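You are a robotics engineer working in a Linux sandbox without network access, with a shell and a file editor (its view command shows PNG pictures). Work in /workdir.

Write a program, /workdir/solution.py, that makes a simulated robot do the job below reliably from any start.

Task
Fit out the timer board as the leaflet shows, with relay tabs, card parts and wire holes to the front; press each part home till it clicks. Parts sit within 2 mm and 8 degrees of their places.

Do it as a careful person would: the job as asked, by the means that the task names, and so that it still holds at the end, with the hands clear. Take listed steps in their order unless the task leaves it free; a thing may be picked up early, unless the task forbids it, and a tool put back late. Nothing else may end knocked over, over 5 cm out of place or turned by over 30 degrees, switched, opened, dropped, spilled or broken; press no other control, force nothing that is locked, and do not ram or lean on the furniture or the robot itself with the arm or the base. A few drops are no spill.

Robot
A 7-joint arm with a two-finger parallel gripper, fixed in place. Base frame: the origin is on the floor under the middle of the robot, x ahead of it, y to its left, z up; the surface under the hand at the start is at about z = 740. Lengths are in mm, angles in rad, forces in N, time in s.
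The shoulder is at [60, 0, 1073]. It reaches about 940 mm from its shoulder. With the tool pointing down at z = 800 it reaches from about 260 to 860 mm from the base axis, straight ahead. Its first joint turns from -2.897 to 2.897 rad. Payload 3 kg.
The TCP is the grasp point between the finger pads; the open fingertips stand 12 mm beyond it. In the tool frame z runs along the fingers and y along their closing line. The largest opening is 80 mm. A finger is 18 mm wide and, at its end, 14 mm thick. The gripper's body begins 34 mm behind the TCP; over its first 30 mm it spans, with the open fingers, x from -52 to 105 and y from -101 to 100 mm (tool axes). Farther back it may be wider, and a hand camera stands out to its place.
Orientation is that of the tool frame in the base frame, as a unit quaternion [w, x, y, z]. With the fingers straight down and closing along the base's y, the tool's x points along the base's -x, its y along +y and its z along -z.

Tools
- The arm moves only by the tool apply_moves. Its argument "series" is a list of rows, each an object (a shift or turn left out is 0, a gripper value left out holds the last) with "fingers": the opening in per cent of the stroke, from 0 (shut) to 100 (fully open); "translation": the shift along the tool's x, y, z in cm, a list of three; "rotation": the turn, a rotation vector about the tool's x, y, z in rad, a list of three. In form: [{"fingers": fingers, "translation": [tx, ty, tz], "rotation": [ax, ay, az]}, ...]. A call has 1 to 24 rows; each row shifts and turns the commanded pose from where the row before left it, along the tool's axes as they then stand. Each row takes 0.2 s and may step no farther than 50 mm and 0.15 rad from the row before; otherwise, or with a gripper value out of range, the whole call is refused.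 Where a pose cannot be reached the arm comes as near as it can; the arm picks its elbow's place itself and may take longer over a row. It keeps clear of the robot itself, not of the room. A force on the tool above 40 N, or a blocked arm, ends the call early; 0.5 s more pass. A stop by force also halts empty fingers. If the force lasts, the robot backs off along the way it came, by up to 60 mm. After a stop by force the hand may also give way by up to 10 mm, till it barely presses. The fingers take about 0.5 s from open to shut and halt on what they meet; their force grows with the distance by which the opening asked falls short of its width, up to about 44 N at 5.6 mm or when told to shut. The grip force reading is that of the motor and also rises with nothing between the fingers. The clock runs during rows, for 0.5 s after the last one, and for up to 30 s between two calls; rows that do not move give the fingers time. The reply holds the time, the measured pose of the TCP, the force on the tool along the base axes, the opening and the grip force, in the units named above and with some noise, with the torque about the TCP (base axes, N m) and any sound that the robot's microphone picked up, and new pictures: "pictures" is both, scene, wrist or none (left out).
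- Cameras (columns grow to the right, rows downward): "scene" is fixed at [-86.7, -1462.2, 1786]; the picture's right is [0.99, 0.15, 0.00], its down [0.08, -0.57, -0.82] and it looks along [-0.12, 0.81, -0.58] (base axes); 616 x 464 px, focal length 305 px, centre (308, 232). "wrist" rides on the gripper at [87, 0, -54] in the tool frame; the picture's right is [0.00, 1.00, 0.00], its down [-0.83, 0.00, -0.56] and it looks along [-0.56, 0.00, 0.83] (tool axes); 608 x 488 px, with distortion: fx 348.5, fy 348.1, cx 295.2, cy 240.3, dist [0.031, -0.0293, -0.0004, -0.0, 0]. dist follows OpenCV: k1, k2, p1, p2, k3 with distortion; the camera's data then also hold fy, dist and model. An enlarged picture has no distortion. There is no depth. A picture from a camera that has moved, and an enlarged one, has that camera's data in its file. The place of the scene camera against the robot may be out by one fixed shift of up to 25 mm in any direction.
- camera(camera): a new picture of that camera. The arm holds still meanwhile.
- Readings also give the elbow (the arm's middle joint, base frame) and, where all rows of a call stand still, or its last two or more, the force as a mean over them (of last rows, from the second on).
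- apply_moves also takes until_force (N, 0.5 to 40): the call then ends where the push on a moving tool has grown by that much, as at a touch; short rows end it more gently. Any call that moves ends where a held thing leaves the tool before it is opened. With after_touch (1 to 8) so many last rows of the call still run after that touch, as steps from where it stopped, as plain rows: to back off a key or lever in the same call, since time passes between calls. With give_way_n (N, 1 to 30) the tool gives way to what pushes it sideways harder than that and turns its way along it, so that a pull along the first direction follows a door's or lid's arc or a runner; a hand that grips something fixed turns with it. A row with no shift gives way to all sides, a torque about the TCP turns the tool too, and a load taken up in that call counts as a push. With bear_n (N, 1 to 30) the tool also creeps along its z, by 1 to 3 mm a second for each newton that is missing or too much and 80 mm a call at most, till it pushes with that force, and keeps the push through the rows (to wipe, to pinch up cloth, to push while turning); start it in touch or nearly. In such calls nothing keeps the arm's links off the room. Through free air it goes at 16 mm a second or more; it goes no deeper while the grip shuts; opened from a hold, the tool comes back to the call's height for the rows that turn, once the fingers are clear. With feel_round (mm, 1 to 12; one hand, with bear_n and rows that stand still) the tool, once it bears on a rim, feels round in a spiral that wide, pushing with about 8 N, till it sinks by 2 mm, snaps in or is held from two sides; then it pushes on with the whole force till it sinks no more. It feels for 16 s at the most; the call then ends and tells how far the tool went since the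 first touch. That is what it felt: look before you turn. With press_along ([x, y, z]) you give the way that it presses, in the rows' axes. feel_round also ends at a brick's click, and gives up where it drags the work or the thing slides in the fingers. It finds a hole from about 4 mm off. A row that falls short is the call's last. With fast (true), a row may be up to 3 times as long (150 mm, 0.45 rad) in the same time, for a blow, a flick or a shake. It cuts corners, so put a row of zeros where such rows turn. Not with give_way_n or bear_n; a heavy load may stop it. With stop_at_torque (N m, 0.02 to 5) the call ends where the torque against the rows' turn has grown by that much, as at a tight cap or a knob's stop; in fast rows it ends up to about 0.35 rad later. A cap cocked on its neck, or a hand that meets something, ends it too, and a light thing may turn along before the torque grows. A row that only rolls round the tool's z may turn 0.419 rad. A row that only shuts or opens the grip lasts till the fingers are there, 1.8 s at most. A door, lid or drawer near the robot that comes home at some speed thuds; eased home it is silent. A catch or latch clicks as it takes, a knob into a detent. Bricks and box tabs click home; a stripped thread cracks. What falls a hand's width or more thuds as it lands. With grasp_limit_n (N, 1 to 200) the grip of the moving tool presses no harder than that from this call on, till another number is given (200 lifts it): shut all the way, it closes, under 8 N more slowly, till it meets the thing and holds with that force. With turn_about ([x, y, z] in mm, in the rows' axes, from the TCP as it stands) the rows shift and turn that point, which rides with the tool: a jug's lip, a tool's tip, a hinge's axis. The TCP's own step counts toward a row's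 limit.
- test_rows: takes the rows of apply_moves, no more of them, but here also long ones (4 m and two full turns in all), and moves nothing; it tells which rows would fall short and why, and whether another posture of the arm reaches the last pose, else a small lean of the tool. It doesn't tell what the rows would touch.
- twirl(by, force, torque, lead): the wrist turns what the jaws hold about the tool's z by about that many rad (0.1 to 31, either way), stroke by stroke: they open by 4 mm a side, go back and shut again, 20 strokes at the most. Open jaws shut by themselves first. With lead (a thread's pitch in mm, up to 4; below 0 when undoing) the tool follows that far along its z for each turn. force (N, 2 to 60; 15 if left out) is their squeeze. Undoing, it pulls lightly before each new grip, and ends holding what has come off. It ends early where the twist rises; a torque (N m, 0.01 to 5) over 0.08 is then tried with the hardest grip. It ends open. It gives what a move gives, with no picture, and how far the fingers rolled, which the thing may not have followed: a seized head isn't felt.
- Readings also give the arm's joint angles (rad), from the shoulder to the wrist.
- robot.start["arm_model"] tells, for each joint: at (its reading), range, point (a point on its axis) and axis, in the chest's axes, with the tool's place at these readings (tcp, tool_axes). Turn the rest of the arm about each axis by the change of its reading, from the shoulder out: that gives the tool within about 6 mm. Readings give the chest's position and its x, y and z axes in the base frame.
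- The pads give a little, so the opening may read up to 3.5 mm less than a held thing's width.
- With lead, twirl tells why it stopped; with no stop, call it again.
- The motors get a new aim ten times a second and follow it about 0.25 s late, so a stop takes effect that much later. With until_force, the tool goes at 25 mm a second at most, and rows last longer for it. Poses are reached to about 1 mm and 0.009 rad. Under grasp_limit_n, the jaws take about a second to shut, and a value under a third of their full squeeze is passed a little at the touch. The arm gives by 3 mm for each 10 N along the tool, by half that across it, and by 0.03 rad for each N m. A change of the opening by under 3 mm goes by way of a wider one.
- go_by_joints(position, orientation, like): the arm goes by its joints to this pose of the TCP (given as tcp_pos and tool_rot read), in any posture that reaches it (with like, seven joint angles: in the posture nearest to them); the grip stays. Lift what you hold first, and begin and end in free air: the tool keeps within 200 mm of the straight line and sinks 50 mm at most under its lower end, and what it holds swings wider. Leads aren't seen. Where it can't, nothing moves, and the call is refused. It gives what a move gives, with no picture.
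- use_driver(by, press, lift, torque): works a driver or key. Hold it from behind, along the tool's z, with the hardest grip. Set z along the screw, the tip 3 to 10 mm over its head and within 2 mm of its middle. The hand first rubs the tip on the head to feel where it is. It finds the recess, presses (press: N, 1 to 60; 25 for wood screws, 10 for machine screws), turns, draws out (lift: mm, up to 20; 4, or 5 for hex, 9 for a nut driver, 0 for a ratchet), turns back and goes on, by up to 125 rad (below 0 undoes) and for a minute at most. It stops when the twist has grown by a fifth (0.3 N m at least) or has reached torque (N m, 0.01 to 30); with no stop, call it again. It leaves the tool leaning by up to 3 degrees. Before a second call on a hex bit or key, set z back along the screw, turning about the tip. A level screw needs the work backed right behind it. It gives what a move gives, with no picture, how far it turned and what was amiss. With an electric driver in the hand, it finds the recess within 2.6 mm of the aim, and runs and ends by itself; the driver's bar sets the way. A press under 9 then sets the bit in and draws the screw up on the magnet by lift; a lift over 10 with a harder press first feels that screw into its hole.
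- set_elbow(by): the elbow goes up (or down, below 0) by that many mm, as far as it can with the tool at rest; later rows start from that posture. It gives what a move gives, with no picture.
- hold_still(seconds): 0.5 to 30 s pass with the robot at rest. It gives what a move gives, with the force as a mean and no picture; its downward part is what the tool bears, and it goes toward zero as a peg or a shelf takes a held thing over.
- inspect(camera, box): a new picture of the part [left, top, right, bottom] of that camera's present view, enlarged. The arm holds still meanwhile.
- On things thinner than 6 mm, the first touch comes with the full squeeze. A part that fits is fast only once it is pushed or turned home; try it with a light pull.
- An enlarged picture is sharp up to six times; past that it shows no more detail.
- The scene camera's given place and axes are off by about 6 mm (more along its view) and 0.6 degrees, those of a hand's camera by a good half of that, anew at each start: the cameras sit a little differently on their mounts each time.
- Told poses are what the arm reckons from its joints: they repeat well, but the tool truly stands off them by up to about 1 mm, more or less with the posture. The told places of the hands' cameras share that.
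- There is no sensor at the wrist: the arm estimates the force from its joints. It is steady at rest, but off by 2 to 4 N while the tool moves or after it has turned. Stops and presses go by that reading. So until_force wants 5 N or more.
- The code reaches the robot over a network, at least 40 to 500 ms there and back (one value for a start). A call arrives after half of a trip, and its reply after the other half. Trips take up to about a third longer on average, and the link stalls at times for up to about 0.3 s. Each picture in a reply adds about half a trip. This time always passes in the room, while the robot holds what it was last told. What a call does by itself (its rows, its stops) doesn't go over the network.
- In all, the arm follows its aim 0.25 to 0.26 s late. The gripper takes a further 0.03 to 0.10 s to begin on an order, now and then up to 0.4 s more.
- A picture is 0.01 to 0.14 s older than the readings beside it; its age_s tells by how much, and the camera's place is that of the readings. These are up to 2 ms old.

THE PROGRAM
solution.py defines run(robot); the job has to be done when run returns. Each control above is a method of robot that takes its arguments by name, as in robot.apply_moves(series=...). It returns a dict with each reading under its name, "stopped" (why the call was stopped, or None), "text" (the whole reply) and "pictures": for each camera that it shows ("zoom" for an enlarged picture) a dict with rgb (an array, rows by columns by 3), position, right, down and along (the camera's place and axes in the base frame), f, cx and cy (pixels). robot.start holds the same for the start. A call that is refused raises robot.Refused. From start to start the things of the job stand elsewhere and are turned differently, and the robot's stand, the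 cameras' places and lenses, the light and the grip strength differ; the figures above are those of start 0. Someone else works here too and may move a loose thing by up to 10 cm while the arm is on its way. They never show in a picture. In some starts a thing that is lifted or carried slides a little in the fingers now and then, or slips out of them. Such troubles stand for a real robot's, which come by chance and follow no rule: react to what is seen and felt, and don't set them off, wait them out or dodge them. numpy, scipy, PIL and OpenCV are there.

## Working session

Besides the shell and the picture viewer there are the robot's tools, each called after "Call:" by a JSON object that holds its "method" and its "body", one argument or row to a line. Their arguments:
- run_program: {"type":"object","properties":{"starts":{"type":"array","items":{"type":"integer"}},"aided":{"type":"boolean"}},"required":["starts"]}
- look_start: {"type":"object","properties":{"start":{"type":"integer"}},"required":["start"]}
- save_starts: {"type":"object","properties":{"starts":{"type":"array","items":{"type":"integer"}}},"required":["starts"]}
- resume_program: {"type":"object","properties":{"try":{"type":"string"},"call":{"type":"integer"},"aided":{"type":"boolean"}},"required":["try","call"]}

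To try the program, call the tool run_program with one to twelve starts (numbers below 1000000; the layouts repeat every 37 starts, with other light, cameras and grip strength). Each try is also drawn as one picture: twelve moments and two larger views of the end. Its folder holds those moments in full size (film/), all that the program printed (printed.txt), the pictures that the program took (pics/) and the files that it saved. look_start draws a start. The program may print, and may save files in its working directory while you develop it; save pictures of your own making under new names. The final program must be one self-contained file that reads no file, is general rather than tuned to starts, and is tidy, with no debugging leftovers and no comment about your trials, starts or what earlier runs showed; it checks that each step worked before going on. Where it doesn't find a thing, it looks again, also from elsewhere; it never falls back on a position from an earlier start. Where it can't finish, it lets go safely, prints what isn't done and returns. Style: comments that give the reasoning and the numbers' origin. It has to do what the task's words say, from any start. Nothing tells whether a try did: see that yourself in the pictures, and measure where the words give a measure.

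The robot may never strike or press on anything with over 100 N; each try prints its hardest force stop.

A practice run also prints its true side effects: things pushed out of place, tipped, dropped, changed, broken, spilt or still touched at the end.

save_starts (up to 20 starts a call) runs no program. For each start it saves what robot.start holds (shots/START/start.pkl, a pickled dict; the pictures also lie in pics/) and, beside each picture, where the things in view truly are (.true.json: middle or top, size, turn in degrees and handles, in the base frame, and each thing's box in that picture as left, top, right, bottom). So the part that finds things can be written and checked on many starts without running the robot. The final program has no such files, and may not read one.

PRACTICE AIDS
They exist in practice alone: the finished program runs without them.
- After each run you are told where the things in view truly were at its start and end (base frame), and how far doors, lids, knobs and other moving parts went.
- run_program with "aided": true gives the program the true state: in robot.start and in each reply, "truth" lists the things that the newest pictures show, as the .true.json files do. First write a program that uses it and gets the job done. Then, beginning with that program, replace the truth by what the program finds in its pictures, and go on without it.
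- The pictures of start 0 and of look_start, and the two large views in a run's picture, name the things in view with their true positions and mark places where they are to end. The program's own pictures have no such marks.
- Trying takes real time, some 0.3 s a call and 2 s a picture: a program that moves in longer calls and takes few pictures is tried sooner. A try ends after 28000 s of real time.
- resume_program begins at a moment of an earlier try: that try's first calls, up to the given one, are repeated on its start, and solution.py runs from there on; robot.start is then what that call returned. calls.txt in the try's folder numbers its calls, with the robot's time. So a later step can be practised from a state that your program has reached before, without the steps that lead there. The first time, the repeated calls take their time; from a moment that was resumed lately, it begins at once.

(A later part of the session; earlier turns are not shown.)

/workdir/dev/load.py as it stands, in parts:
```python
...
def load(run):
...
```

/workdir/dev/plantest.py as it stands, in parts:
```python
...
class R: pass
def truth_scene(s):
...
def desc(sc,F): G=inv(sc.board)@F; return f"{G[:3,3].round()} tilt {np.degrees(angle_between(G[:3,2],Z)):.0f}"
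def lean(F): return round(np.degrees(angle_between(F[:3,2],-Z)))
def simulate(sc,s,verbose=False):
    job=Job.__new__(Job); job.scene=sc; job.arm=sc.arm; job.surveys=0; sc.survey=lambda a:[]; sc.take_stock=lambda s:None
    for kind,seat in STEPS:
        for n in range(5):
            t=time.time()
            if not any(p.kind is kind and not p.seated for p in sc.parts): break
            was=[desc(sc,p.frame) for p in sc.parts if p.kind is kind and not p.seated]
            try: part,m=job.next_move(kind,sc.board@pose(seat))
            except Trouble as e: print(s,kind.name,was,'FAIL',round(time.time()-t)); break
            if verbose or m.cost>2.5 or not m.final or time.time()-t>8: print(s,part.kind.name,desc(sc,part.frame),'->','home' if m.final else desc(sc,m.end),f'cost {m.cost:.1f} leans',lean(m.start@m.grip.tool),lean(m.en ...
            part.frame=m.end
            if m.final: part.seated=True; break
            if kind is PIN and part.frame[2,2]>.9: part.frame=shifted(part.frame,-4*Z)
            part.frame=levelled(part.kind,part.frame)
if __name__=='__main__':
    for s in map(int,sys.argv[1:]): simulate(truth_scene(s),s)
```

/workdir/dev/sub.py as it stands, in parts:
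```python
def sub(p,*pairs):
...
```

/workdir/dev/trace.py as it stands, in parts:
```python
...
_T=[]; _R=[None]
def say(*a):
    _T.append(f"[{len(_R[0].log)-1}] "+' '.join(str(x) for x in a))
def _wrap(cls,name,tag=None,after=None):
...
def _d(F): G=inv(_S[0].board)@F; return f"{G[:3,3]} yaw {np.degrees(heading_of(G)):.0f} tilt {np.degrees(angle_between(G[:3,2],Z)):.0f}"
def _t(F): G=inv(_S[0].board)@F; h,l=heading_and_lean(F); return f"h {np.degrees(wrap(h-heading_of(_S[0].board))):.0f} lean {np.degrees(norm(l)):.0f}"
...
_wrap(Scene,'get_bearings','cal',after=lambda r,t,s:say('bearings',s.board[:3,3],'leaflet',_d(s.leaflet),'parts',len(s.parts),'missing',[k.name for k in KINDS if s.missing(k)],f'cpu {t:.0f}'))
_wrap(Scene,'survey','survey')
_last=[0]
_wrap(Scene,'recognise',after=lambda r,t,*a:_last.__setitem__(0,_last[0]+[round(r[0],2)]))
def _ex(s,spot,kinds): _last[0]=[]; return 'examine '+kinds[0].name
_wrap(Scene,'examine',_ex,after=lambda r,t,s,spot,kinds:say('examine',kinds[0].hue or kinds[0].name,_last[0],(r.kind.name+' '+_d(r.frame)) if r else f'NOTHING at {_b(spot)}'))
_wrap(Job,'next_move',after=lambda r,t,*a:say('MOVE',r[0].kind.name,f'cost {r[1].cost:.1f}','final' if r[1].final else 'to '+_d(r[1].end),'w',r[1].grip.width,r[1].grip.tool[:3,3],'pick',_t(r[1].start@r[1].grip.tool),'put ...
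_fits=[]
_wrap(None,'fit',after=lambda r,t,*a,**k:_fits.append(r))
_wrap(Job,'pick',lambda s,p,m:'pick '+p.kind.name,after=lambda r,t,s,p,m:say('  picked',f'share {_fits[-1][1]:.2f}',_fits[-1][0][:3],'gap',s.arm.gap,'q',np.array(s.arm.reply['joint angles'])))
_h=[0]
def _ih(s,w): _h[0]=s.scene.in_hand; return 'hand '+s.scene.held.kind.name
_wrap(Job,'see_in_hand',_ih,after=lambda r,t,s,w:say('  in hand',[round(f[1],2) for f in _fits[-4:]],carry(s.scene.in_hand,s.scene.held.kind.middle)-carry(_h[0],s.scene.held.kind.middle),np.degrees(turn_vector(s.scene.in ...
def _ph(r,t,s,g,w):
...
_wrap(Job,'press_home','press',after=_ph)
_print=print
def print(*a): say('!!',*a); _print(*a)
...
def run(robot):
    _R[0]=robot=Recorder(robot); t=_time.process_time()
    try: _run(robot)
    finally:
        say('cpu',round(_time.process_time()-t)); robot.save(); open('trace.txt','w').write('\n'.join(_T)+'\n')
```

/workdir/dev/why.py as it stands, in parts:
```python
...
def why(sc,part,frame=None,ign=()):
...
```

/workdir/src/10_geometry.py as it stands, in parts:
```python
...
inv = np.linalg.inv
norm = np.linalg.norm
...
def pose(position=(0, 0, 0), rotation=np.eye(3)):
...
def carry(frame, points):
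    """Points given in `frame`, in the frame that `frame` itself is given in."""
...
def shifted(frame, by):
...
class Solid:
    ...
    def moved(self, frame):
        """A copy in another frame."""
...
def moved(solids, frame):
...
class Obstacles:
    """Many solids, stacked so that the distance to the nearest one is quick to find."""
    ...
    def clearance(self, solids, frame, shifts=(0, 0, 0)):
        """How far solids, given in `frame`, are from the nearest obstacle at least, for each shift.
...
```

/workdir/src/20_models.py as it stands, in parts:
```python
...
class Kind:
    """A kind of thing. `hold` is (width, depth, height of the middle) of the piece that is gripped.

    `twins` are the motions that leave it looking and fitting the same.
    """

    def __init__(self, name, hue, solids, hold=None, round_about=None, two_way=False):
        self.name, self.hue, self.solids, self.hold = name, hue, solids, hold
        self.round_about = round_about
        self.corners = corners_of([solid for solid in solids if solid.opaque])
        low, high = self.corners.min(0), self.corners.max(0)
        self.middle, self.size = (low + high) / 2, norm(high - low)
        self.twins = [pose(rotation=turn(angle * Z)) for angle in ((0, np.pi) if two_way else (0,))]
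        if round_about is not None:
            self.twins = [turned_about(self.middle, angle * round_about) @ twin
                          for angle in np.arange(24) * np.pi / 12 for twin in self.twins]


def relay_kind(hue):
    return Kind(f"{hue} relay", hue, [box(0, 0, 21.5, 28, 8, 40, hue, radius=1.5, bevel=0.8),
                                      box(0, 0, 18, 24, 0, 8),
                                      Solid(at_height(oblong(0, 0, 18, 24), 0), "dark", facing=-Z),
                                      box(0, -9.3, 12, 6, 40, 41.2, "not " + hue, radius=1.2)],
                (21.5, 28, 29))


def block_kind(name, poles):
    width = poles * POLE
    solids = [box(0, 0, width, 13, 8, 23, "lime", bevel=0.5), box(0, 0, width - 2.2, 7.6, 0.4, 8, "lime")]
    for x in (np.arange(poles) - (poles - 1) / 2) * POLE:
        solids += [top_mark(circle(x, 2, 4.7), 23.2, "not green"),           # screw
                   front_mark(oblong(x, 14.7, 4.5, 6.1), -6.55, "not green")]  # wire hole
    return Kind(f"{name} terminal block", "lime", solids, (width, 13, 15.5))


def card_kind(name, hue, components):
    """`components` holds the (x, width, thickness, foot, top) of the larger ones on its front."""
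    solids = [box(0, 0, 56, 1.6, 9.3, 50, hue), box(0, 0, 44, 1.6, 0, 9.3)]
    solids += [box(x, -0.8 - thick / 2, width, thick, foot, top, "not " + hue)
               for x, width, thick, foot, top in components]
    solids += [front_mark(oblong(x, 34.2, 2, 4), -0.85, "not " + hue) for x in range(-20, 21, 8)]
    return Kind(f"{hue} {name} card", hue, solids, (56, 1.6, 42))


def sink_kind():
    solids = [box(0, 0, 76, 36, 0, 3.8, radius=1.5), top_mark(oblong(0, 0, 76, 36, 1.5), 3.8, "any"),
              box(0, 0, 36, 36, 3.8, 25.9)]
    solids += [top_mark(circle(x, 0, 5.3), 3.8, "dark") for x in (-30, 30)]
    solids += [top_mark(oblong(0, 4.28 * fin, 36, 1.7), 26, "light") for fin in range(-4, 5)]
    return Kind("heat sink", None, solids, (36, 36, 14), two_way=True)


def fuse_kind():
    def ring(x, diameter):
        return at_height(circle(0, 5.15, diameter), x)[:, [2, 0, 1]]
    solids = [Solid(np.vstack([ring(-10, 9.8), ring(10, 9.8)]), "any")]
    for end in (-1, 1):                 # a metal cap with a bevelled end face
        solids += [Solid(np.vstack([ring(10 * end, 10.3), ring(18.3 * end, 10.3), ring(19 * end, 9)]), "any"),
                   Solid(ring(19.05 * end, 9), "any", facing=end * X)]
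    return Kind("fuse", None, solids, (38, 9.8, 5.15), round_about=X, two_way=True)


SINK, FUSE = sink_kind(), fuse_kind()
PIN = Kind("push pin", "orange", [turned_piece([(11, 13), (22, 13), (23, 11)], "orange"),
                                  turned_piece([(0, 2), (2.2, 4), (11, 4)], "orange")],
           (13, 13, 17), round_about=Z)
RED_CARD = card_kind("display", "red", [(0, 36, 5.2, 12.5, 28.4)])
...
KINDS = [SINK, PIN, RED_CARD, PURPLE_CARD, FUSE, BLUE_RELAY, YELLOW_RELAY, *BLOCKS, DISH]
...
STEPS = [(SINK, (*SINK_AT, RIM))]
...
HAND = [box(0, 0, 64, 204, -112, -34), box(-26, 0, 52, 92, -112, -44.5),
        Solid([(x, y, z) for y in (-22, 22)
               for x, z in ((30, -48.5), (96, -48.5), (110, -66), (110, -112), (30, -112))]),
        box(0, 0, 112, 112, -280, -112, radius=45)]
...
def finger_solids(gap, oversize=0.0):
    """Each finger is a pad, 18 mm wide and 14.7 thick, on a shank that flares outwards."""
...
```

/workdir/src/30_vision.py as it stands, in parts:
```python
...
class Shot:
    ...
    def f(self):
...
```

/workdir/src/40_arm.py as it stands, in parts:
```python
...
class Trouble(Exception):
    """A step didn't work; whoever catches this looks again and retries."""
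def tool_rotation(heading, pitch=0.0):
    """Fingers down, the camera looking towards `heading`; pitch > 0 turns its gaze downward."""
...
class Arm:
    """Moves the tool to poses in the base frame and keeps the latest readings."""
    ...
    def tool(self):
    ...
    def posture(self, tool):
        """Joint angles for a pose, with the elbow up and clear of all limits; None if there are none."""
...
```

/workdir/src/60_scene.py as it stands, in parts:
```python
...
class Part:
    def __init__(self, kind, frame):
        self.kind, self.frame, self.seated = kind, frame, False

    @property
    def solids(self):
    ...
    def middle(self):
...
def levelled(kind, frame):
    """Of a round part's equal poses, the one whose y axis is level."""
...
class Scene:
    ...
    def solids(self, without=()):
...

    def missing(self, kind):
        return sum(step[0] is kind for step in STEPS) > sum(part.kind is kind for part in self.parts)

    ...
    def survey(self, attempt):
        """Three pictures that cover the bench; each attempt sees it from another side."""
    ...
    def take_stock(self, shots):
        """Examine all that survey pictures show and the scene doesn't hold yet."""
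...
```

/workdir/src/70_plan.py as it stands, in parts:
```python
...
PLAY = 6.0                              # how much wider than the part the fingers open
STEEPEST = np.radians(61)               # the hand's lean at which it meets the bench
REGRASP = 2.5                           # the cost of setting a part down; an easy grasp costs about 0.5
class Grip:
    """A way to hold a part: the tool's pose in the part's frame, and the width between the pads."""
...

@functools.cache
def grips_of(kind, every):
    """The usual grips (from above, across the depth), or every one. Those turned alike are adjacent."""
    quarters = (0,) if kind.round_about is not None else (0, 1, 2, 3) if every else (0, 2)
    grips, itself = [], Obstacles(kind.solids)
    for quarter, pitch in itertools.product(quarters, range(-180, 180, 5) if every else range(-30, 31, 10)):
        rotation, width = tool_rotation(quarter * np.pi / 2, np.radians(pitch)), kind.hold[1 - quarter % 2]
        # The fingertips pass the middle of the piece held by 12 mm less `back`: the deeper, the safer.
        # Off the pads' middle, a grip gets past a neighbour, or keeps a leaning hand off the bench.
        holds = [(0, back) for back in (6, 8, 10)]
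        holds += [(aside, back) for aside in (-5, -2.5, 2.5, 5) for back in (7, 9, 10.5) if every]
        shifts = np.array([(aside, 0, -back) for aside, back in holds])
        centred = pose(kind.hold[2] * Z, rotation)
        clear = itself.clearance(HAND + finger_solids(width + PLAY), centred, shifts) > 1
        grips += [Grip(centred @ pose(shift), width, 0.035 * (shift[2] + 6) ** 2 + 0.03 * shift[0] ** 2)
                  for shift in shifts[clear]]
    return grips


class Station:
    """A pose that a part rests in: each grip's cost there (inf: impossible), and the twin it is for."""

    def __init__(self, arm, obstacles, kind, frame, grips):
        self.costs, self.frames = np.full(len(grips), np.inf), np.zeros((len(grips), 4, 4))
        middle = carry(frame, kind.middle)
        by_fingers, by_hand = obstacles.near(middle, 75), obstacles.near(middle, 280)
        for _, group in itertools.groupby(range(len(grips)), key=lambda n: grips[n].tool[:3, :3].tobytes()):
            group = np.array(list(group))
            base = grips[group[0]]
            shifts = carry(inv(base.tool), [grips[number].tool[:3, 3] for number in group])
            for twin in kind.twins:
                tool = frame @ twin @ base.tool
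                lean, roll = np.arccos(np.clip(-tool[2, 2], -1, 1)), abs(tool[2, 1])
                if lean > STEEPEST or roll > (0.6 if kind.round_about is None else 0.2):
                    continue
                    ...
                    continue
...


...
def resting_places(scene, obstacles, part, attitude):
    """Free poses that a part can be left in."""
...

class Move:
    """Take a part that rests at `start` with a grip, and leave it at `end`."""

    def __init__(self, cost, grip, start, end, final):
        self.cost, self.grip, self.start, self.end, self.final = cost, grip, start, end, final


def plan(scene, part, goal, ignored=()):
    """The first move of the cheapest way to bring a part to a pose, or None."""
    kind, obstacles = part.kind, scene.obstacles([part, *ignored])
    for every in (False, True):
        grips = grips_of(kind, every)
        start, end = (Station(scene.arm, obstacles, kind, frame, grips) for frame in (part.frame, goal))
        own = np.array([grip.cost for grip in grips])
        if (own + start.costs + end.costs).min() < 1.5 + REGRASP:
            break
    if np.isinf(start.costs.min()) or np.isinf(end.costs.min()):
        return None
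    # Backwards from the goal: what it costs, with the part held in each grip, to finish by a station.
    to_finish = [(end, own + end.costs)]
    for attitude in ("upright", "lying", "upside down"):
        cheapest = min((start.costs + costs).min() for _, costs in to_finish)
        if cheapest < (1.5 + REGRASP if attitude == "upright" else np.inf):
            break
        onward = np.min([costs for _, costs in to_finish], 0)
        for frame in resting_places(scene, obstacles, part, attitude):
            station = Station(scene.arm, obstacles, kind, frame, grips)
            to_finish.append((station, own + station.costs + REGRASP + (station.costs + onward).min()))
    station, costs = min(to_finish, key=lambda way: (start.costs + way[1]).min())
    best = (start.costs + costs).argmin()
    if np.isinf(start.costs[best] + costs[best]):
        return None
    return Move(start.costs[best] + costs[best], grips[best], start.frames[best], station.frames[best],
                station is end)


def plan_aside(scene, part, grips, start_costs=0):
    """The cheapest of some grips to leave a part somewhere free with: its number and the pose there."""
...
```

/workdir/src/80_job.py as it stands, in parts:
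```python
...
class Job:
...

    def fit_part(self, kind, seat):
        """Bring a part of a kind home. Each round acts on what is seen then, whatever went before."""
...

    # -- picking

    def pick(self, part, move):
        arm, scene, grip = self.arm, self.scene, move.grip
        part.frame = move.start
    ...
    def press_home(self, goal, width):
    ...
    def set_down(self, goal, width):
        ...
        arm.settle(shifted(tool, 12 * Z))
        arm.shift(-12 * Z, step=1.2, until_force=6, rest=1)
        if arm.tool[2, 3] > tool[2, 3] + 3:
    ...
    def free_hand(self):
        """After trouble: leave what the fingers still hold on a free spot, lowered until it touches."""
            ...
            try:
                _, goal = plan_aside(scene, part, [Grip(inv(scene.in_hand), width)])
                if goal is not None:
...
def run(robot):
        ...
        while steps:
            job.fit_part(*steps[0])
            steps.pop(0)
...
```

```bash
cd /workdir && cat > /tmp/e.py <<'EOF'
exec(open('/workdir/dev/sub.py').read())
sub('20_models.py',
 ('''`hold` is (width, depth, height of the middle) of the piece that is gripped.''','''`hold` is the piece that is gripped: width, depth, height, and z of its middle.'''),
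 ('(21.5, 28, 29))','(21.5, 28, 22, 29))'),('(width, 13, 15.5))','(width, 13, 15, 15.5))'),('(56, 1.6, 42))','(56, 1.6, 16, 42))'),
 ('(36, 36, 14), two','(36, 36, 24, 14), two'),('(38, 9.8, 5.15), round','(38, 9.8, 0, 5.15), round'),('(13, 13, 17), round','(13, 13, 10, 17), round'))
sub('70_plan.py',
 (('@functools.cache\ndef grips_of','class Station'),'''@functools.cache
def grips_of(kind, every):
    """The usual grips (from above, across the depth), or every one. Those turned alike are adjacent."""
    quarters = (0,) if kind.round_about is not None else (0, 1, 2, 3) if every else (0, 2)
    # The fingertips pass the middle of the piece held by 12 mm less `back`: the deeper, the safer.
    # Off the pads' middle, a grip gets past a neighbour, or keeps a leaning hand off the bench.
    asides = (0, -1.2, 1.2, -2.5, 2.5, -5, 5, -7.5, 7.5) if every else (0,)
    backs = (6, 8, 9.5, 10.5, 12, 14, 15.5) if every else (6, 8, 9.5)
    shifts = np.array([(aside, 0, -back) for aside in asides for back in backs])
    costs = 0.03 * (shifts[:, 0] ** 2 + (shifts[:, 2] + 6) ** 2)
    grips, itself, steps = [], Obstacles(kind.solids), np.linspace(-0.5, 0.5, 11)
    for quarter, pitch in itertools.product(quarters, range(-180, 180, 5) if every else range(-30, 31, 10)):
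        rotation, width = tool_rotation(quarter * np.pi / 2, np.radians(pitch)), kind.hold[1 - quarter % 2]
        centred = pose(kind.hold[3] * Z, rotation)
        clear = itself.clearance(HAND + finger_solids(width + PLAY), centred, shifts) > 1
        # Some of the face (of a round part: of its line of contact) must lie 1.5 mm inside the pad.
        along = np.cross(Z, rotation[:, 1]) * kind.hold[quarter % 2] * (kind is not PIN)
        face = np.array([u * along + v * kind.hold[2] * Z for u in steps for v in steps]) @ rotation
        pinched = np.any(np.all(abs(face - shifts[:, None] - 2.5 * Z) < (7.6, 1, 8.1), 2), 1)
        grips += [Grip(centred @ pose(shift), width, cost)
                  for shift, cost in zip(shifts[clear & pinched], costs[clear & pinched])]
    return grips


class Station'''),
 (('def plan(scene','def plan_aside'),'''def plan(scene, part, goal, ignored=()):
    """The first move of the cheapest way to bring a part to its seat, or None."""
    kind, obstacles = part.kind, scene.obstacles([part, *ignored])
    for every in (False, True):
        grips = grips_of(kind, every)
        start, end = (Station(scene.arm, obstacles, kind, frame, grips) for frame in (part.frame, goal))
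        own = np.array([grip.cost for grip in grips])
        pressing = end.costs + own + 3 * (own - 0.6).clip(0)        # only a firm grip bears the push
        if (start.costs + pressing).min() < 1.5 + REGRASP:
            break
    if np.isinf(start.costs.min()) or np.isinf(end.costs.min()):
        return None
    # Backwards from the goal: what it costs, with the part held in each grip, to finish by a station.
    to_finish, obstacles = [(end, pressing)], scene.obstacles([part])
    for attitude in ("upright", "lying", "upside down"):
        cheapest = min((start.costs + costs).min() for _, costs in to_finish)
        if cheapest < (1.5 + REGRASP if attitude == "upright" else np.inf):
            break
        onward = np.min([costs for _, costs in to_finish], 0)
        for frame in resting_places(scene, obstacles, part, attitude):
            station = Station(scene.arm, obstacles, kind, frame, grips)
            to_finish.append((station, own + station.costs + REGRASP + (station.costs + onward).min()))
    station, costs = min(to_finish, key=lambda way: (start.costs + way[1]).min())
    best = (start.costs + costs).argmin()
    if np.isinf(start.costs[best] + costs[best]):
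        return None
    return Move(part, grips[best], start.frames[best], station.frames[best], station is end)


def plan_aside'''),
 (('class Move:','def plan(scene'),'''class Move:
    """Take a part that rests at `start` with a grip, and leave it at `end` (`final`: its seat)."""

    def __init__(self, part, grip, start, end, final):
        self.part, self.grip, self.start, self.end, self.final = part, grip, start, end, final


def plan(scene'''))
s=open('/workdir/src/70_plan.py').read()
s=s[:s.index('def plan_aside')]+'''def cheapest_rest(scene, part, grips, start_costs=0):
    """The cheapest of some grips to leave a part somewhere free with: its number and the pose there."""
    obstacles = scene.obstacles([part])
    for attitude in ("upright", "lying", "upside down"):
        stations = [Station(scene.arm, obstacles, part.kind, frame, grips)
                    for frame in resting_places(scene, obstacles, part, attitude)]
        costs = np.array([station.costs + start_costs for station in stations])
        if np.isfinite(costs).any():
            station, number = np.unravel_index(costs.argmin(), costs.shape)
            return number, stations[station].frames[number]
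    return None, None


def plan_aside(scene, part):
    """A move that takes a part into the open, or None."""
    grips = grips_of(part.kind, True)
    start = Station(scene.arm, scene.obstacles([part]), part.kind, part.frame, grips)
    if np.isinf(start.costs.min()):
        return None
    number, end = cheapest_rest(scene, part, grips, start.costs + [grip.cost for grip in grips])
    return None if end is None else Move(part, grips[number], start.frames[number], end, False)


def plan_clearing(scene, part, goal):
    """A move that takes away a neighbour which keeps a part from its seat, or None."""
    others = [other for other in scene.loose() if other is not part]
    move = plan(scene, part, goal, others)
    if move is None:
        return None
    hand = HAND + finger_solids(move.grip.width + PLAY) + moved(part.kind.solids, inv(move.grip.tool))
    rooms = {other: min(Obstacles(other.solids).clearance(hand, frame @ move.grip.tool)
                        for frame in (move.start, move.end)) for other in others}
    moves = (plan_aside(scene, other) for other in sorted(rooms, key=rooms.get) if rooms[other] < 2)
    return next(filter(None, moves), None)


def taking_cost(arm, obstacles, part):
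    for every in (False, True):
        grips = grips_of(part.kind, every)
        cost = (Station(arm, obstacles, part.kind, part.frame, grips).costs + [grip.cost for grip in grips]).min()
        if cost < 2:
            break
    return cost


def plan_ahead(scene, steps):
    """A move that brings out a part which those fitted before it would wall in, or None."""
    kinds = [kind for kind, _ in steps]
    for part in scene.loose():
        if part.kind in kinds[1:] and not part.stays_free:
            earlier = steps[:len(kinds) - 1 - kinds[::-1].index(part.kind)]
            gone = [other for other in scene.loose() if other is part or other.kind in dict(earlier)]
            fitted = [solid for kind, seat in earlier for solid in moved(kind.solids, scene.board @ pose(seat))]
            later = taking_cost(scene.arm, Obstacles(scene.solids(gone) + fitted), part)
            now = taking_cost(scene.arm, scene.obstacles([part]), part) if later > 2 else later
            part.stays_free = later < min(now + 0.7, np.inf)
            move = None if part.stays_free else plan_aside(scene, part)
            if move:
                return move
    return None
'''
open('/workdir/src/70_plan.py','w').write(s)
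sub('60_scene.py',
 ('''        self.kind, self.frame, self.seated = kind, frame, False
''','''        self.kind, self.frame = kind, frame
        self.seated, self.stays_free = False, False
'''),
 ('''    def missing(self, kind):''','''    def loose(self, kind=None):
        """The parts of the kit, or of one kind, that aren't home yet."""
        return [part for part in self.parts if part.kind.hold and not part.seated and kind in (None, part.kind)]

    def missing(self, kind):'''))
sub('80_job.py',
 (('    def fit_part','    # -- picking'),'''    def fit_part(self, steps):
        """Do the first of the steps left. Each round acts on what is seen then, whatever went before."""
        name, self.surveys = steps[0][0].name, 0
        for _ in range(14):
            try:
                move = self.next_move(steps)
                if move is None:
                    break
                self.pick(move)
                if move.final:
                    return self.press_home(move.end, move.grip.width)
                self.set_down(move.end, move.grip.width)
            except Trouble as trouble:
                print(f"{name}: {trouble}")
                self.free_hand()
        raise Trouble(f"the {name} couldn't be found, taken or pressed home")

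    def next_move(self, steps):
        """What to move next: the step's part or one that has to make way. Looks round if need be."""
        scene, (kind, seat) = self.scene, steps[0]
        goal = scene.board @ pose(seat)
        move = plan_ahead(scene, steps)
        while move is None:
            wanted = sorted(scene.loose(kind), key=lambda part: norm(part.frame - goal))
            for part in wanted:
                if move is None and all(Obstacles(other.solids).clearance(kind.solids, goal) > 2
                                        for other in scene.loose() if other is not part):
                    move = plan(scene, part, goal)
            for part in wanted:
                move = move or plan_clearing(scene, part, goal)
            if move or self.surveys == 4:
                break
            scene.parts = [part for part in scene.parts if part not in wanted]
            scene.take_stock(scene.survey(self.surveys))
            self.surveys += 1
        return move

    # -- picking'''),
 ('''    def pick(self, part, move):
        arm, scene, grip = self.arm, self.scene, move.grip''','''    def pick(self, move):
        arm, scene, part, grip = self.arm, self.scene, move.part, move.grip'''),
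 ('_, goal = plan_aside(scene','_, goal = cheapest_rest(scene'),
 ('job.fit_part(*steps[0])','job.fit_part(steps)'))
EOF
cat dev/sub.py; ./py /tmp/e.py; grep -n "class Station\|def plan\|# -- picking" src/70_plan.py src/80_job.py
```

```text
def sub(p,*pairs):
    p='/workdir/src/'+p; s=open(p).read()
    for a,b in pairs:
        if isinstance(a,tuple):
            i=s.index(a[0]); j=s.index(a[1],i) if a[1] else len(s); s=s[:i]+b+s[j:]
        else:
            assert a in s,a
            s=s.replace(a,b)
    open(p,'w').write(s)
src/70_plan.py:43:class Stationclass Station:
src/70_plan.py:118:def plan(scenedef plan(scene, part, goal, ignored=()):
src/70_plan.py:160:def plan_aside(scene, part):
src/70_plan.py:170:def plan_clearing(scene, part, goal):
src/70_plan.py:192:def plan_ahead(scene, steps):
src/80_job.py:48:    # -- picking    # -- picking
```

```bash
cd /workdir && sed -i 's/class Stationclass Station/class Station/; s/def plan(scenedef plan(scene/def plan(scene/' src/70_plan.py && sed -i 's/    # -- picking    # -- picking/    # -- picking/' src/80_job.py && cat > /tmp/e.py <<'EOF'
s=open('/workdir/dev/plantest.py').read()
i=s.index('def simulate'); 
s=s[:i]+'''def simulate(sc,s,verbose=False):
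    job=Job.__new__(Job); job.scene=sc; job.arm=sc.arm; sc.survey=lambda a:[]; sc.take_stock=lambda s:None
    steps=list(STEPS); t0=time.time()
    while steps:
        kind=steps[0][0]
        for n in range(8):
            t=time.time(); job.surveys=4
            if not sc.loose(kind): print(s,kind.name,'absent') if hasattr(sc,'real') else 0; break
            was=[desc(sc,p.frame) for p in sc.loose(kind)]
            m=job.next_move(steps)
            if m is None: print(s,kind.name,was,'FAIL',round(time.time()-t),flush=True); sc.parts.remove(sc.loose(kind)[0]); break
            part=m.part
            if verbose or m.grip.cost>.7 or not m.final or time.time()-t>8: print(s,f'[{kind.name}]' if kind is not part.kind else '',part.kind.name,desc(sc,part.frame),'->','home' if m.final else desc(sc,m.end),f'own {m.grip.cost:.1f} leans',lean(m.start@m.grip.tool),lean(m.end@m.grip.tool),m.grip.tool[:3,3].round(1),f'{time.time()-t:.0f}s',flush=True)
            part.frame=m.end
            if m.final: part.seated=True; break
            if part.kind is PIN and part.frame[2,2]>.9: part.frame=shifted(part.frame,-4*Z)
            part.frame=levelled(part.kind,part.frame); part.stays_free=False
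        else: print(s,kind.name,'LOOP')
        steps.pop(0)
    print(s,'total',round(time.time()-t0))
def real_scene(f):
    d=pickle.load(open(f,'rb')); r=R(); r.start=pickle.load(open('shots/0/start.pkl','rb'))
    sc=Scene.__new__(Scene); sc.arm=Arm(r); sc.held=None; sc.board=d['board']; sc.leaflet=d['leaflet']; sc.real=1
    sc.parts=[Part([k for k in KINDS if k.name==n][0],F) for n,F in d['parts']]
    return sc
def any_scene(s): return real_scene(f'scenes/{s}.pkl') if os.path.exists(f'scenes/{s}.pkl') else truth_scene(s)
if __name__=='__main__':
    for s in map(int,sys.argv[1:]): simulate(any_scene(s),s)
'''
open('/workdir/dev/plantest.py','w').write(s)
EOF
./py /tmp/e.py; mkdir -p scenes; cat py; (T=550 ./py dev/plantest.py 6 10 13 14 23 21 15 > /tmp/a.txt 2>&1 &  T=550 ./py dev/plantest.py 35 19 32 34 27 7 18 >/tmp/b.txt 2>&1; wait); cat /tmp/a.txt /tmp/b.txt
```

```text
#!/bin/bash
ulimit -v 2600000
export OMP_NUM_THREADS=1 OPENBLAS_NUM_THREADS=1
exec timeout ${T:-500} python3 "$@"
6 [heat sink] long terminal block [-91.  89.  -0.] tilt 0 -> [-350. -150.   -0.] tilt 0 own 0.9 leans 10 10 [-0.  -3.5 24.2] 17s
6  purple logic card [-235.   46.    5.] tilt 3 -> home own 0.0 leans 3 0 [ 0.  0. 48.] 9s
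6  fuse [232.  12.  11.] tilt 0 -> home own 0.0 leans 5 5 [ 0.5  0.  11.1] 11s
6 fuse ['[232.  49.  11.] tilt 0'] FAIL 7
6 total 68
10 [heat sink] short terminal block [-60. 104.  -0.] tilt 0 -> [-350. -150.   -0.] tilt 0 own 0.0 leans 10 10 [ 2.2 -0.  21.2] 9s
10 total 15
13 [heat sink] medium terminal block [130. 110.  -0.] tilt 0 -> [-350. -150.   -0.] tilt 0 own 0.0 leans 15 15 [ 2.7 -0.  21. ] 14s
13  fuse [232.  50.  11.] tilt 0 -> [232.  12.  21.] tilt 180 own 0.4 leans 10 10 [-1.6  0.  -4.2] 4s
13 total 22
14  medium terminal block [146.  42.   6.] tilt 90 -> [-362. -140.    6.] tilt 90 own 0.4 leans 0 0 [ 0.   9.5 15.5] 20s
14  medium terminal block [-362. -140.    6.] tilt 90 -> [-350. -140.   -0.] tilt 0 own 1.3 leans 35 55 [ 0.  11.3 20.3] 10s
14 total 43
23  medium terminal block [178. -79.   6.] tilt 90 -> [-362. -150.    6.] tilt 90 own 0.4 leans 0 0 [ 0.   9.5 15.5] 19s
23  medium terminal block [-362. -150.    6.] tilt 90 -> [-350. -150.   -0.] tilt 0 own 1.3 leans 35 55 [ 0.  11.3 20.3] 11s
23 total 34
21 [heat sink] short terminal block [ 75. 114.  -0.] tilt 0 -> [-350. -150.   -0.] tilt 0 own 1.1 leans 25 25 [ 0.   6.2 25.9] 15s
21  push pin [ 58. -31.   8.] tilt 0 -> [-257.  -72.   11.] tilt 0 own 2.7 leans 30 30 [ 2.7  0.  31.6] 6s
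21 total 25
15  push pin [-10.  -5.   8.] tilt 0 -> [-257.  -72.   11.] tilt 0 own 2.7 leans 0 0 [ 0.   0.  32.5] 12s
15 total 24
35  push pin [-221.  -23.   28.] tilt 180 -> [-350. -150.   23.] tilt 180 own 0.6 leans 10 10 [1.8 0.  6.7] 16s
35  push pin [-350. -150.   23.] tilt 180 -> [-362. -150.    6.] tilt 90 own 1.9 leans 45 45 [9.9 0.  7.1] 11s
35  push pin [-362. -150.    6.] tilt 90 -> [-257.  -72.   11.] tilt 0 own 1.1 leans 30 60 [ 9.8  0.  24. ] 8s
35 fuse ['[232.  50.  11.] tilt 0'] FAIL 2
35  short terminal block [287.  66.   6.] tilt 90 -> [-338. -150.    6.] tilt 90 own 0.4 leans 0 0 [ 0.   9.5 15.5] 25s
35  short terminal block [-338. -150.    6.] tilt 90 -> [-350. -150.   -0.] tilt 0 own 1.4 leans 45 45 [ 0.  11.  19.4] 8s
35  medium terminal block [290. 104.  -0.] tilt 0 -> [-350. -150.   -0.] tilt 0 own 0.2 leans 25 25 [-0.  -4.5 22.2] 8s
35 total 92
19  long terminal block [126.  21.   6.] tilt 0 -> home own 1.3 leans 0 0 [ 0.   2.5 27.5] 1s
19 total 5
32 [heat sink] short terminal block [-28. 102.  -0.] tilt 0 -> [-350. -150.   -0.] tilt 0 own 2.8 leans 20 20 [ 0.   4.2 30.5] 21s
32  push pin [-250.  104.    0.] tilt 0 -> home own 0.8 leans 15 15 [ 0.3  0.  27.8] 10s
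32  fuse [232.  49.  11.] tilt 0 -> [232.  11.  11.] tilt 0 own 1.4 leans 20 20 [-1.1  0.  16.7] 5s
32 total 39
34  fuse [232.  49.  11.] tilt 0 -> [232.  11.  11.] tilt 0 own 1.4 leans 20 20 [ 1.1  0.  16.7] 5s
34 total 10
27  medium terminal block [325.  38.   6.] tilt 90 -> [-338. -150.    6.] tilt 90 own 0.4 leans 0 0 [ 0.   9.5 15.5] 22s
27  medium terminal block [-338. -150.    6.] tilt 90 -> [-350. -150.   -0.] tilt 0 own 1.4 leans 50 40 [ 0.  10.6 20.3] 11s
27 total 40
7  medium terminal block [156. -17.  11.] tilt 90 -> [-120. -150.   -0.] tilt 0 own 2.8 leans 35 55 [-12.    0.   25.4] 11s
7 total 18
18  push pin [-207.  -29.    9.] tilt 90 -> [-362. -150.    6.] tilt 90 own 0.6 leans 10 10 [-10.3   0.   18.8] 9s
18  push pin [-362. -150.    6.] tilt 90 -> [-257.  -72.   11.] tilt 0 own 1.1 leans 30 60 [ 9.8  0.  24. ] 7s
18 total 19
```

```bash
cd /workdir && cat > /tmp/w.py <<'EOF'
exec(open('dev/why.py').read().split("if __name__=='__main__':\n  for a")[0])
for s in (6,35,13,34):
    sc=truth_scene(s); L=inv(sc.board)@sc.leaflet
    p=max(sc.loose(FUSE),key=lambda p:carry(inv(sc.board),p.middle)[1])
    print(s,norm(p.middle[:2]),p.middle,L[:2,3],[(o.kind.name,(carry(inv(sc.board),o.middle)).round()[:2]) for o in sc.parts if o is not p and norm(o.middle-p.middle)<100])
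    why(sc,p)
    for q in (0,1):
        tool=p.frame@pose((0,0,11.1),tool_rotation(q*np.pi)); j=sc.arm.posture(tool); print(j, sc.obstacles([p]).clearance(HAND,tool))
print(sc.arm.range)
EOF
./py /tmp/w.py
```

```text
6 891.4673056024571 [839.463 300.026 756.05 ] [  0. 125.] [('fuse', array([232.,  12.]))]
     w 9.8 head -180 lean 0 z [ 0. -0. -1.] fing 1.0 body 6.4 forearm -99
     w 9.8 head 0 lean 0 z [-0. -0. -1.] fing 1.0 body 6.4 forearm -99
     w 9.8 head -180 lean 5 z [ 0.09 -0.   -1.  ] fing 0.9 body 7.3 forearm -99
     w 9.8 head 0 lean 5 z [-0.09 -0.   -1.  ] fing 0.9 body 7.3 forearm -99
None 6.3273974999999325
None 6.327397499999918
35 779.5369770056234 [733.463 264.026 756.05 ] [ 29.713 121.382] [('fuse', array([232.,  12.])), ('short terminal block', array([299.,  67.])), ('medium terminal block', array([290., 104.])), ('long terminal block', array([160.,  77.]))]
     w 9.8 head 0 lean 40 z [-0.64 -0.   -0.77] fing -0.6 body 0.2 forearm 98
     w 9.8 head 0 lean 40 z [-0.64 -0.   -0.77] fing -0.6 body 0.2 forearm 98
     w 9.8 head 0 lean 5 z [ 0.09 -0.   -1.  ] fing -0.6 body -0.2 forearm 179
     w 9.8 head -180 lean 5 z [ 0.09 -0.   -1.  ] fing -0.6 body -0.2 forearm 179
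[ 0.372  0.966  0.003  1.397 -0.003  0.778  1.161] -3.2316214578673907
[ 0.372  0.966  0.003  1.398 -0.003  0.777 -1.981] -3.2316214578673907
13 870.144429105409 [839.463 229.026 756.05 ] [ -0. 125.] [('fuse', array([232.,  12.])), ('long terminal block', array([177., 101.]))]
     w 9.8 head 0 lean 20 z [ 0.34  0.   -0.94] fing 1.5 body 2.5 forearm 153
     w 9.8 head -180 lean 20 z [ 0.34 -0.   -0.94] fing 1.5 body 2.5 forearm 153
     w 9.8 head 0 lean 20 z [ 0.34 -0.   -0.94] fing 1.5 body 2.5 forearm 153
     w 9.8 head -180 lean 20 z [ 0.34 -0.   -0.94] fing 1.5 body 2.5 forearm 153
None 6.3273974999999325
None 6.327397499999918
34 871.4374995397709 [804.463 335.026 756.05 ] [  0. 125.] [('fuse', array([232.,  12.]))]
     w 9.8 head 0 lean 20 z [ 0.34  0.   -0.94] fing 1.5 body 2.5 forearm 147
     w 9.8 head -180 lean 20 z [ 0.34 -0.   -0.94] fing 1.5 body 2.5 forearm 147
     w 9.8 head 0 lean 20 z [ 0.34 -0.   -0.94] fing 1.5 body 2.5 forearm 147
     w 9.8 head -180 lean 20 z [ 0.34 -0.   -0.94] fing 1.5 body 2.5 forearm 147
None 6.3273974999999325
None 6.327397499999918
[[-2.862  2.862]
 [-1.728  1.728]
 [-2.862  2.862]
 [ 0.105  3.037]
 [-2.862  2.862]
 [-0.576  3.124]
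 [-3.648  2.077]]
```

```bash
cd /workdir && cat > /tmp/e.py <<'EOF'
exec(open('/workdir/dev/sub.py').read())
sub('70_plan.py',('if lean > STEEPEST or roll > (0.6 if kind.round_about is None else 0.2):','if lean > STEEPEST or roll > 0.55:'))
EOF
./py /tmp/e.py; (T=550 ./py dev/plantest.py 6 13 18 0 > /tmp/a.txt 2>&1 &  T=550 ./py dev/plantest.py 35 32 34 >/tmp/b.txt 2>&1; wait); cat /tmp/a.txt /tmp/b.txt
```

```text
6 [heat sink] long terminal block [-91.  89.  -0.] tilt 0 -> [-350. -150.   -0.] tilt 0 own 0.9 leans 10 10 [-0.  -3.5 24.2] 19s
6 total 23
13 [heat sink] medium terminal block [130. 110.  -0.] tilt 0 -> [-350. -150.   -0.] tilt 0 own 0.0 leans 15 15 [ 2.7 -0.  21. ] 8s
13 total 12
18  push pin [-207.  -29.    9.] tilt 90 -> [-362. -150.    6.] tilt 90 own 0.6 leans 10 10 [-10.3   0.   18.8] 6s
18  push pin [-362. -150.    6.] tilt 90 -> [-257.  -72.   11.] tilt 0 own 1.1 leans 30 60 [ 9.8  0.  24. ] 4s
18 total 15
0 total 10
35  push pin [-221.  -23.   28.] tilt 180 -> [-350. -150.   23.] tilt 180 own 0.6 leans 10 10 [1.8 0.  6.7] 14s
35  push pin [-350. -150.   23.] tilt 180 -> [-362. -150.    6.] tilt 90 own 1.9 leans 45 45 [9.9 0.  7.1] 11s
35  push pin [-362. -150.    6.] tilt 90 -> [-257.  -72.   11.] tilt 0 own 1.1 leans 30 60 [ 9.8  0.  24. ] 7s
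35  short terminal block [287.  66.   6.] tilt 90 -> [-338. -150.    6.] tilt 90 own 0.4 leans 0 0 [ 0.   9.5 15.5] 21s
35  short terminal block [-338. -150.    6.] tilt 90 -> [-350. -150.   -0.] tilt 0 own 1.4 leans 45 45 [ 0.  11.  19.4] 12s
35  medium terminal block [290. 104.  -0.] tilt 0 -> [-350. -150.   -0.] tilt 0 own 0.2 leans 25 25 [-0.  -4.5 22.2] 12s
35 total 85
32 [heat sink] short terminal block [-28. 102.  -0.] tilt 0 -> [-350. -150.   -0.] tilt 0 own 2.8 leans 20 20 [ 0.   4.2 30.5] 24s
32  push pin [-250.  104.    0.] tilt 0 -> home own 0.8 leans 15 15 [ 0.3  0.  27.8] 15s
32 total 43
34 total 4
```

```bash
cd /workdir && cat > /tmp/e.py <<'EOF'
exec(open('/workdir/dev/sub.py').read())
sub('80_job.py',('arm.shift(-12 * Z, step=1.2, until_force=6, rest=1)','arm.shift(-13 * Z, step=1.2, until_force=6, rest=1)'))
sub('../dev/trace.py',
 ("_wrap(Scene,'survey','survey')","""def _dump(r,t,s): _pickle.dump(dict(board=s.board,leaflet=s.leaflet,parts=[(p.kind.name,p.frame) for p in s.parts],camera=s.arm.camera.__dict__),open('scene.pkl','wb'))
_wrap(Scene,'get_bearings',after=_dump)
_wrap(Scene,'survey','survey')"""),
 ("_last[0]+[round(r[0],2)]","_last[0]+[round(float(r[0]),2)]"),
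 (("_wrap(Job,'next_move'","_fits=[]"),"""_wrap(Job,'next_move',after=lambda r,t,*a:say('MOVE',r.part.kind.name,f'own {r.grip.cost:.1f}','final' if r.final else 'to '+_d(r.end),'w',r.grip.width,r.grip.tool[:3,3],'pick',_t(r.start@r.grip.tool),'put',_t(r.end@r.grip.tool),f'cpu {t:.0f}') if r else say('NO MOVE'))
"""),
 ("lambda s,p,m:'pick '+p.kind.name,after=lambda r,t,s,p,m:","lambda s,m:'pick '+m.part.kind.name,after=lambda r,t,s,m:"),
 ("[round(f[1],2) for f in _fits[-4:]]","[round(float(f[1]),2) for f in _fits[-4:]]"),
 ("_print=print","""_fp=Job.fit_part
def _fit_part(s,steps):
    try: _fp(s,steps)
    except Trouble as e: print('GAVE UP',e)
Job.fit_part=_fit_part
_print=print"""),
 ("""    _T.append(f"[{len(_R[0].log)-1}] "+' '.join(str(x) for x in a))""","""    _T.append(f"[{len(_R[0].log)-1}] "+' '.join(str(x) for x in a)); open('trace.txt','a').write(_T[-1]+'\\n')"""),
 ("say('cpu',round(_time.process_time()-t))","import resource; say('cpu',round(_time.process_time()-t),'MB',resource.getrusage(0).ru_maxrss//1000)"))
EOF
./py /tmp/e.py; ./build; ./py -c "import solution"; ls runs; df -h /workdir | tail -1; free -m
```

```text
002_start1
004_start0
005_start0
006_start0
007_start0
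007_start16
007_start18
007_start35
008_start0
009_start18
010_start0
010_start18
/dev/vda        252G  1.9G   80G   3% /
               total        used        free      shared  buff/cache   available
Mem:            3987         364        3530          13         311        3622
Swap:              0           0           0
```

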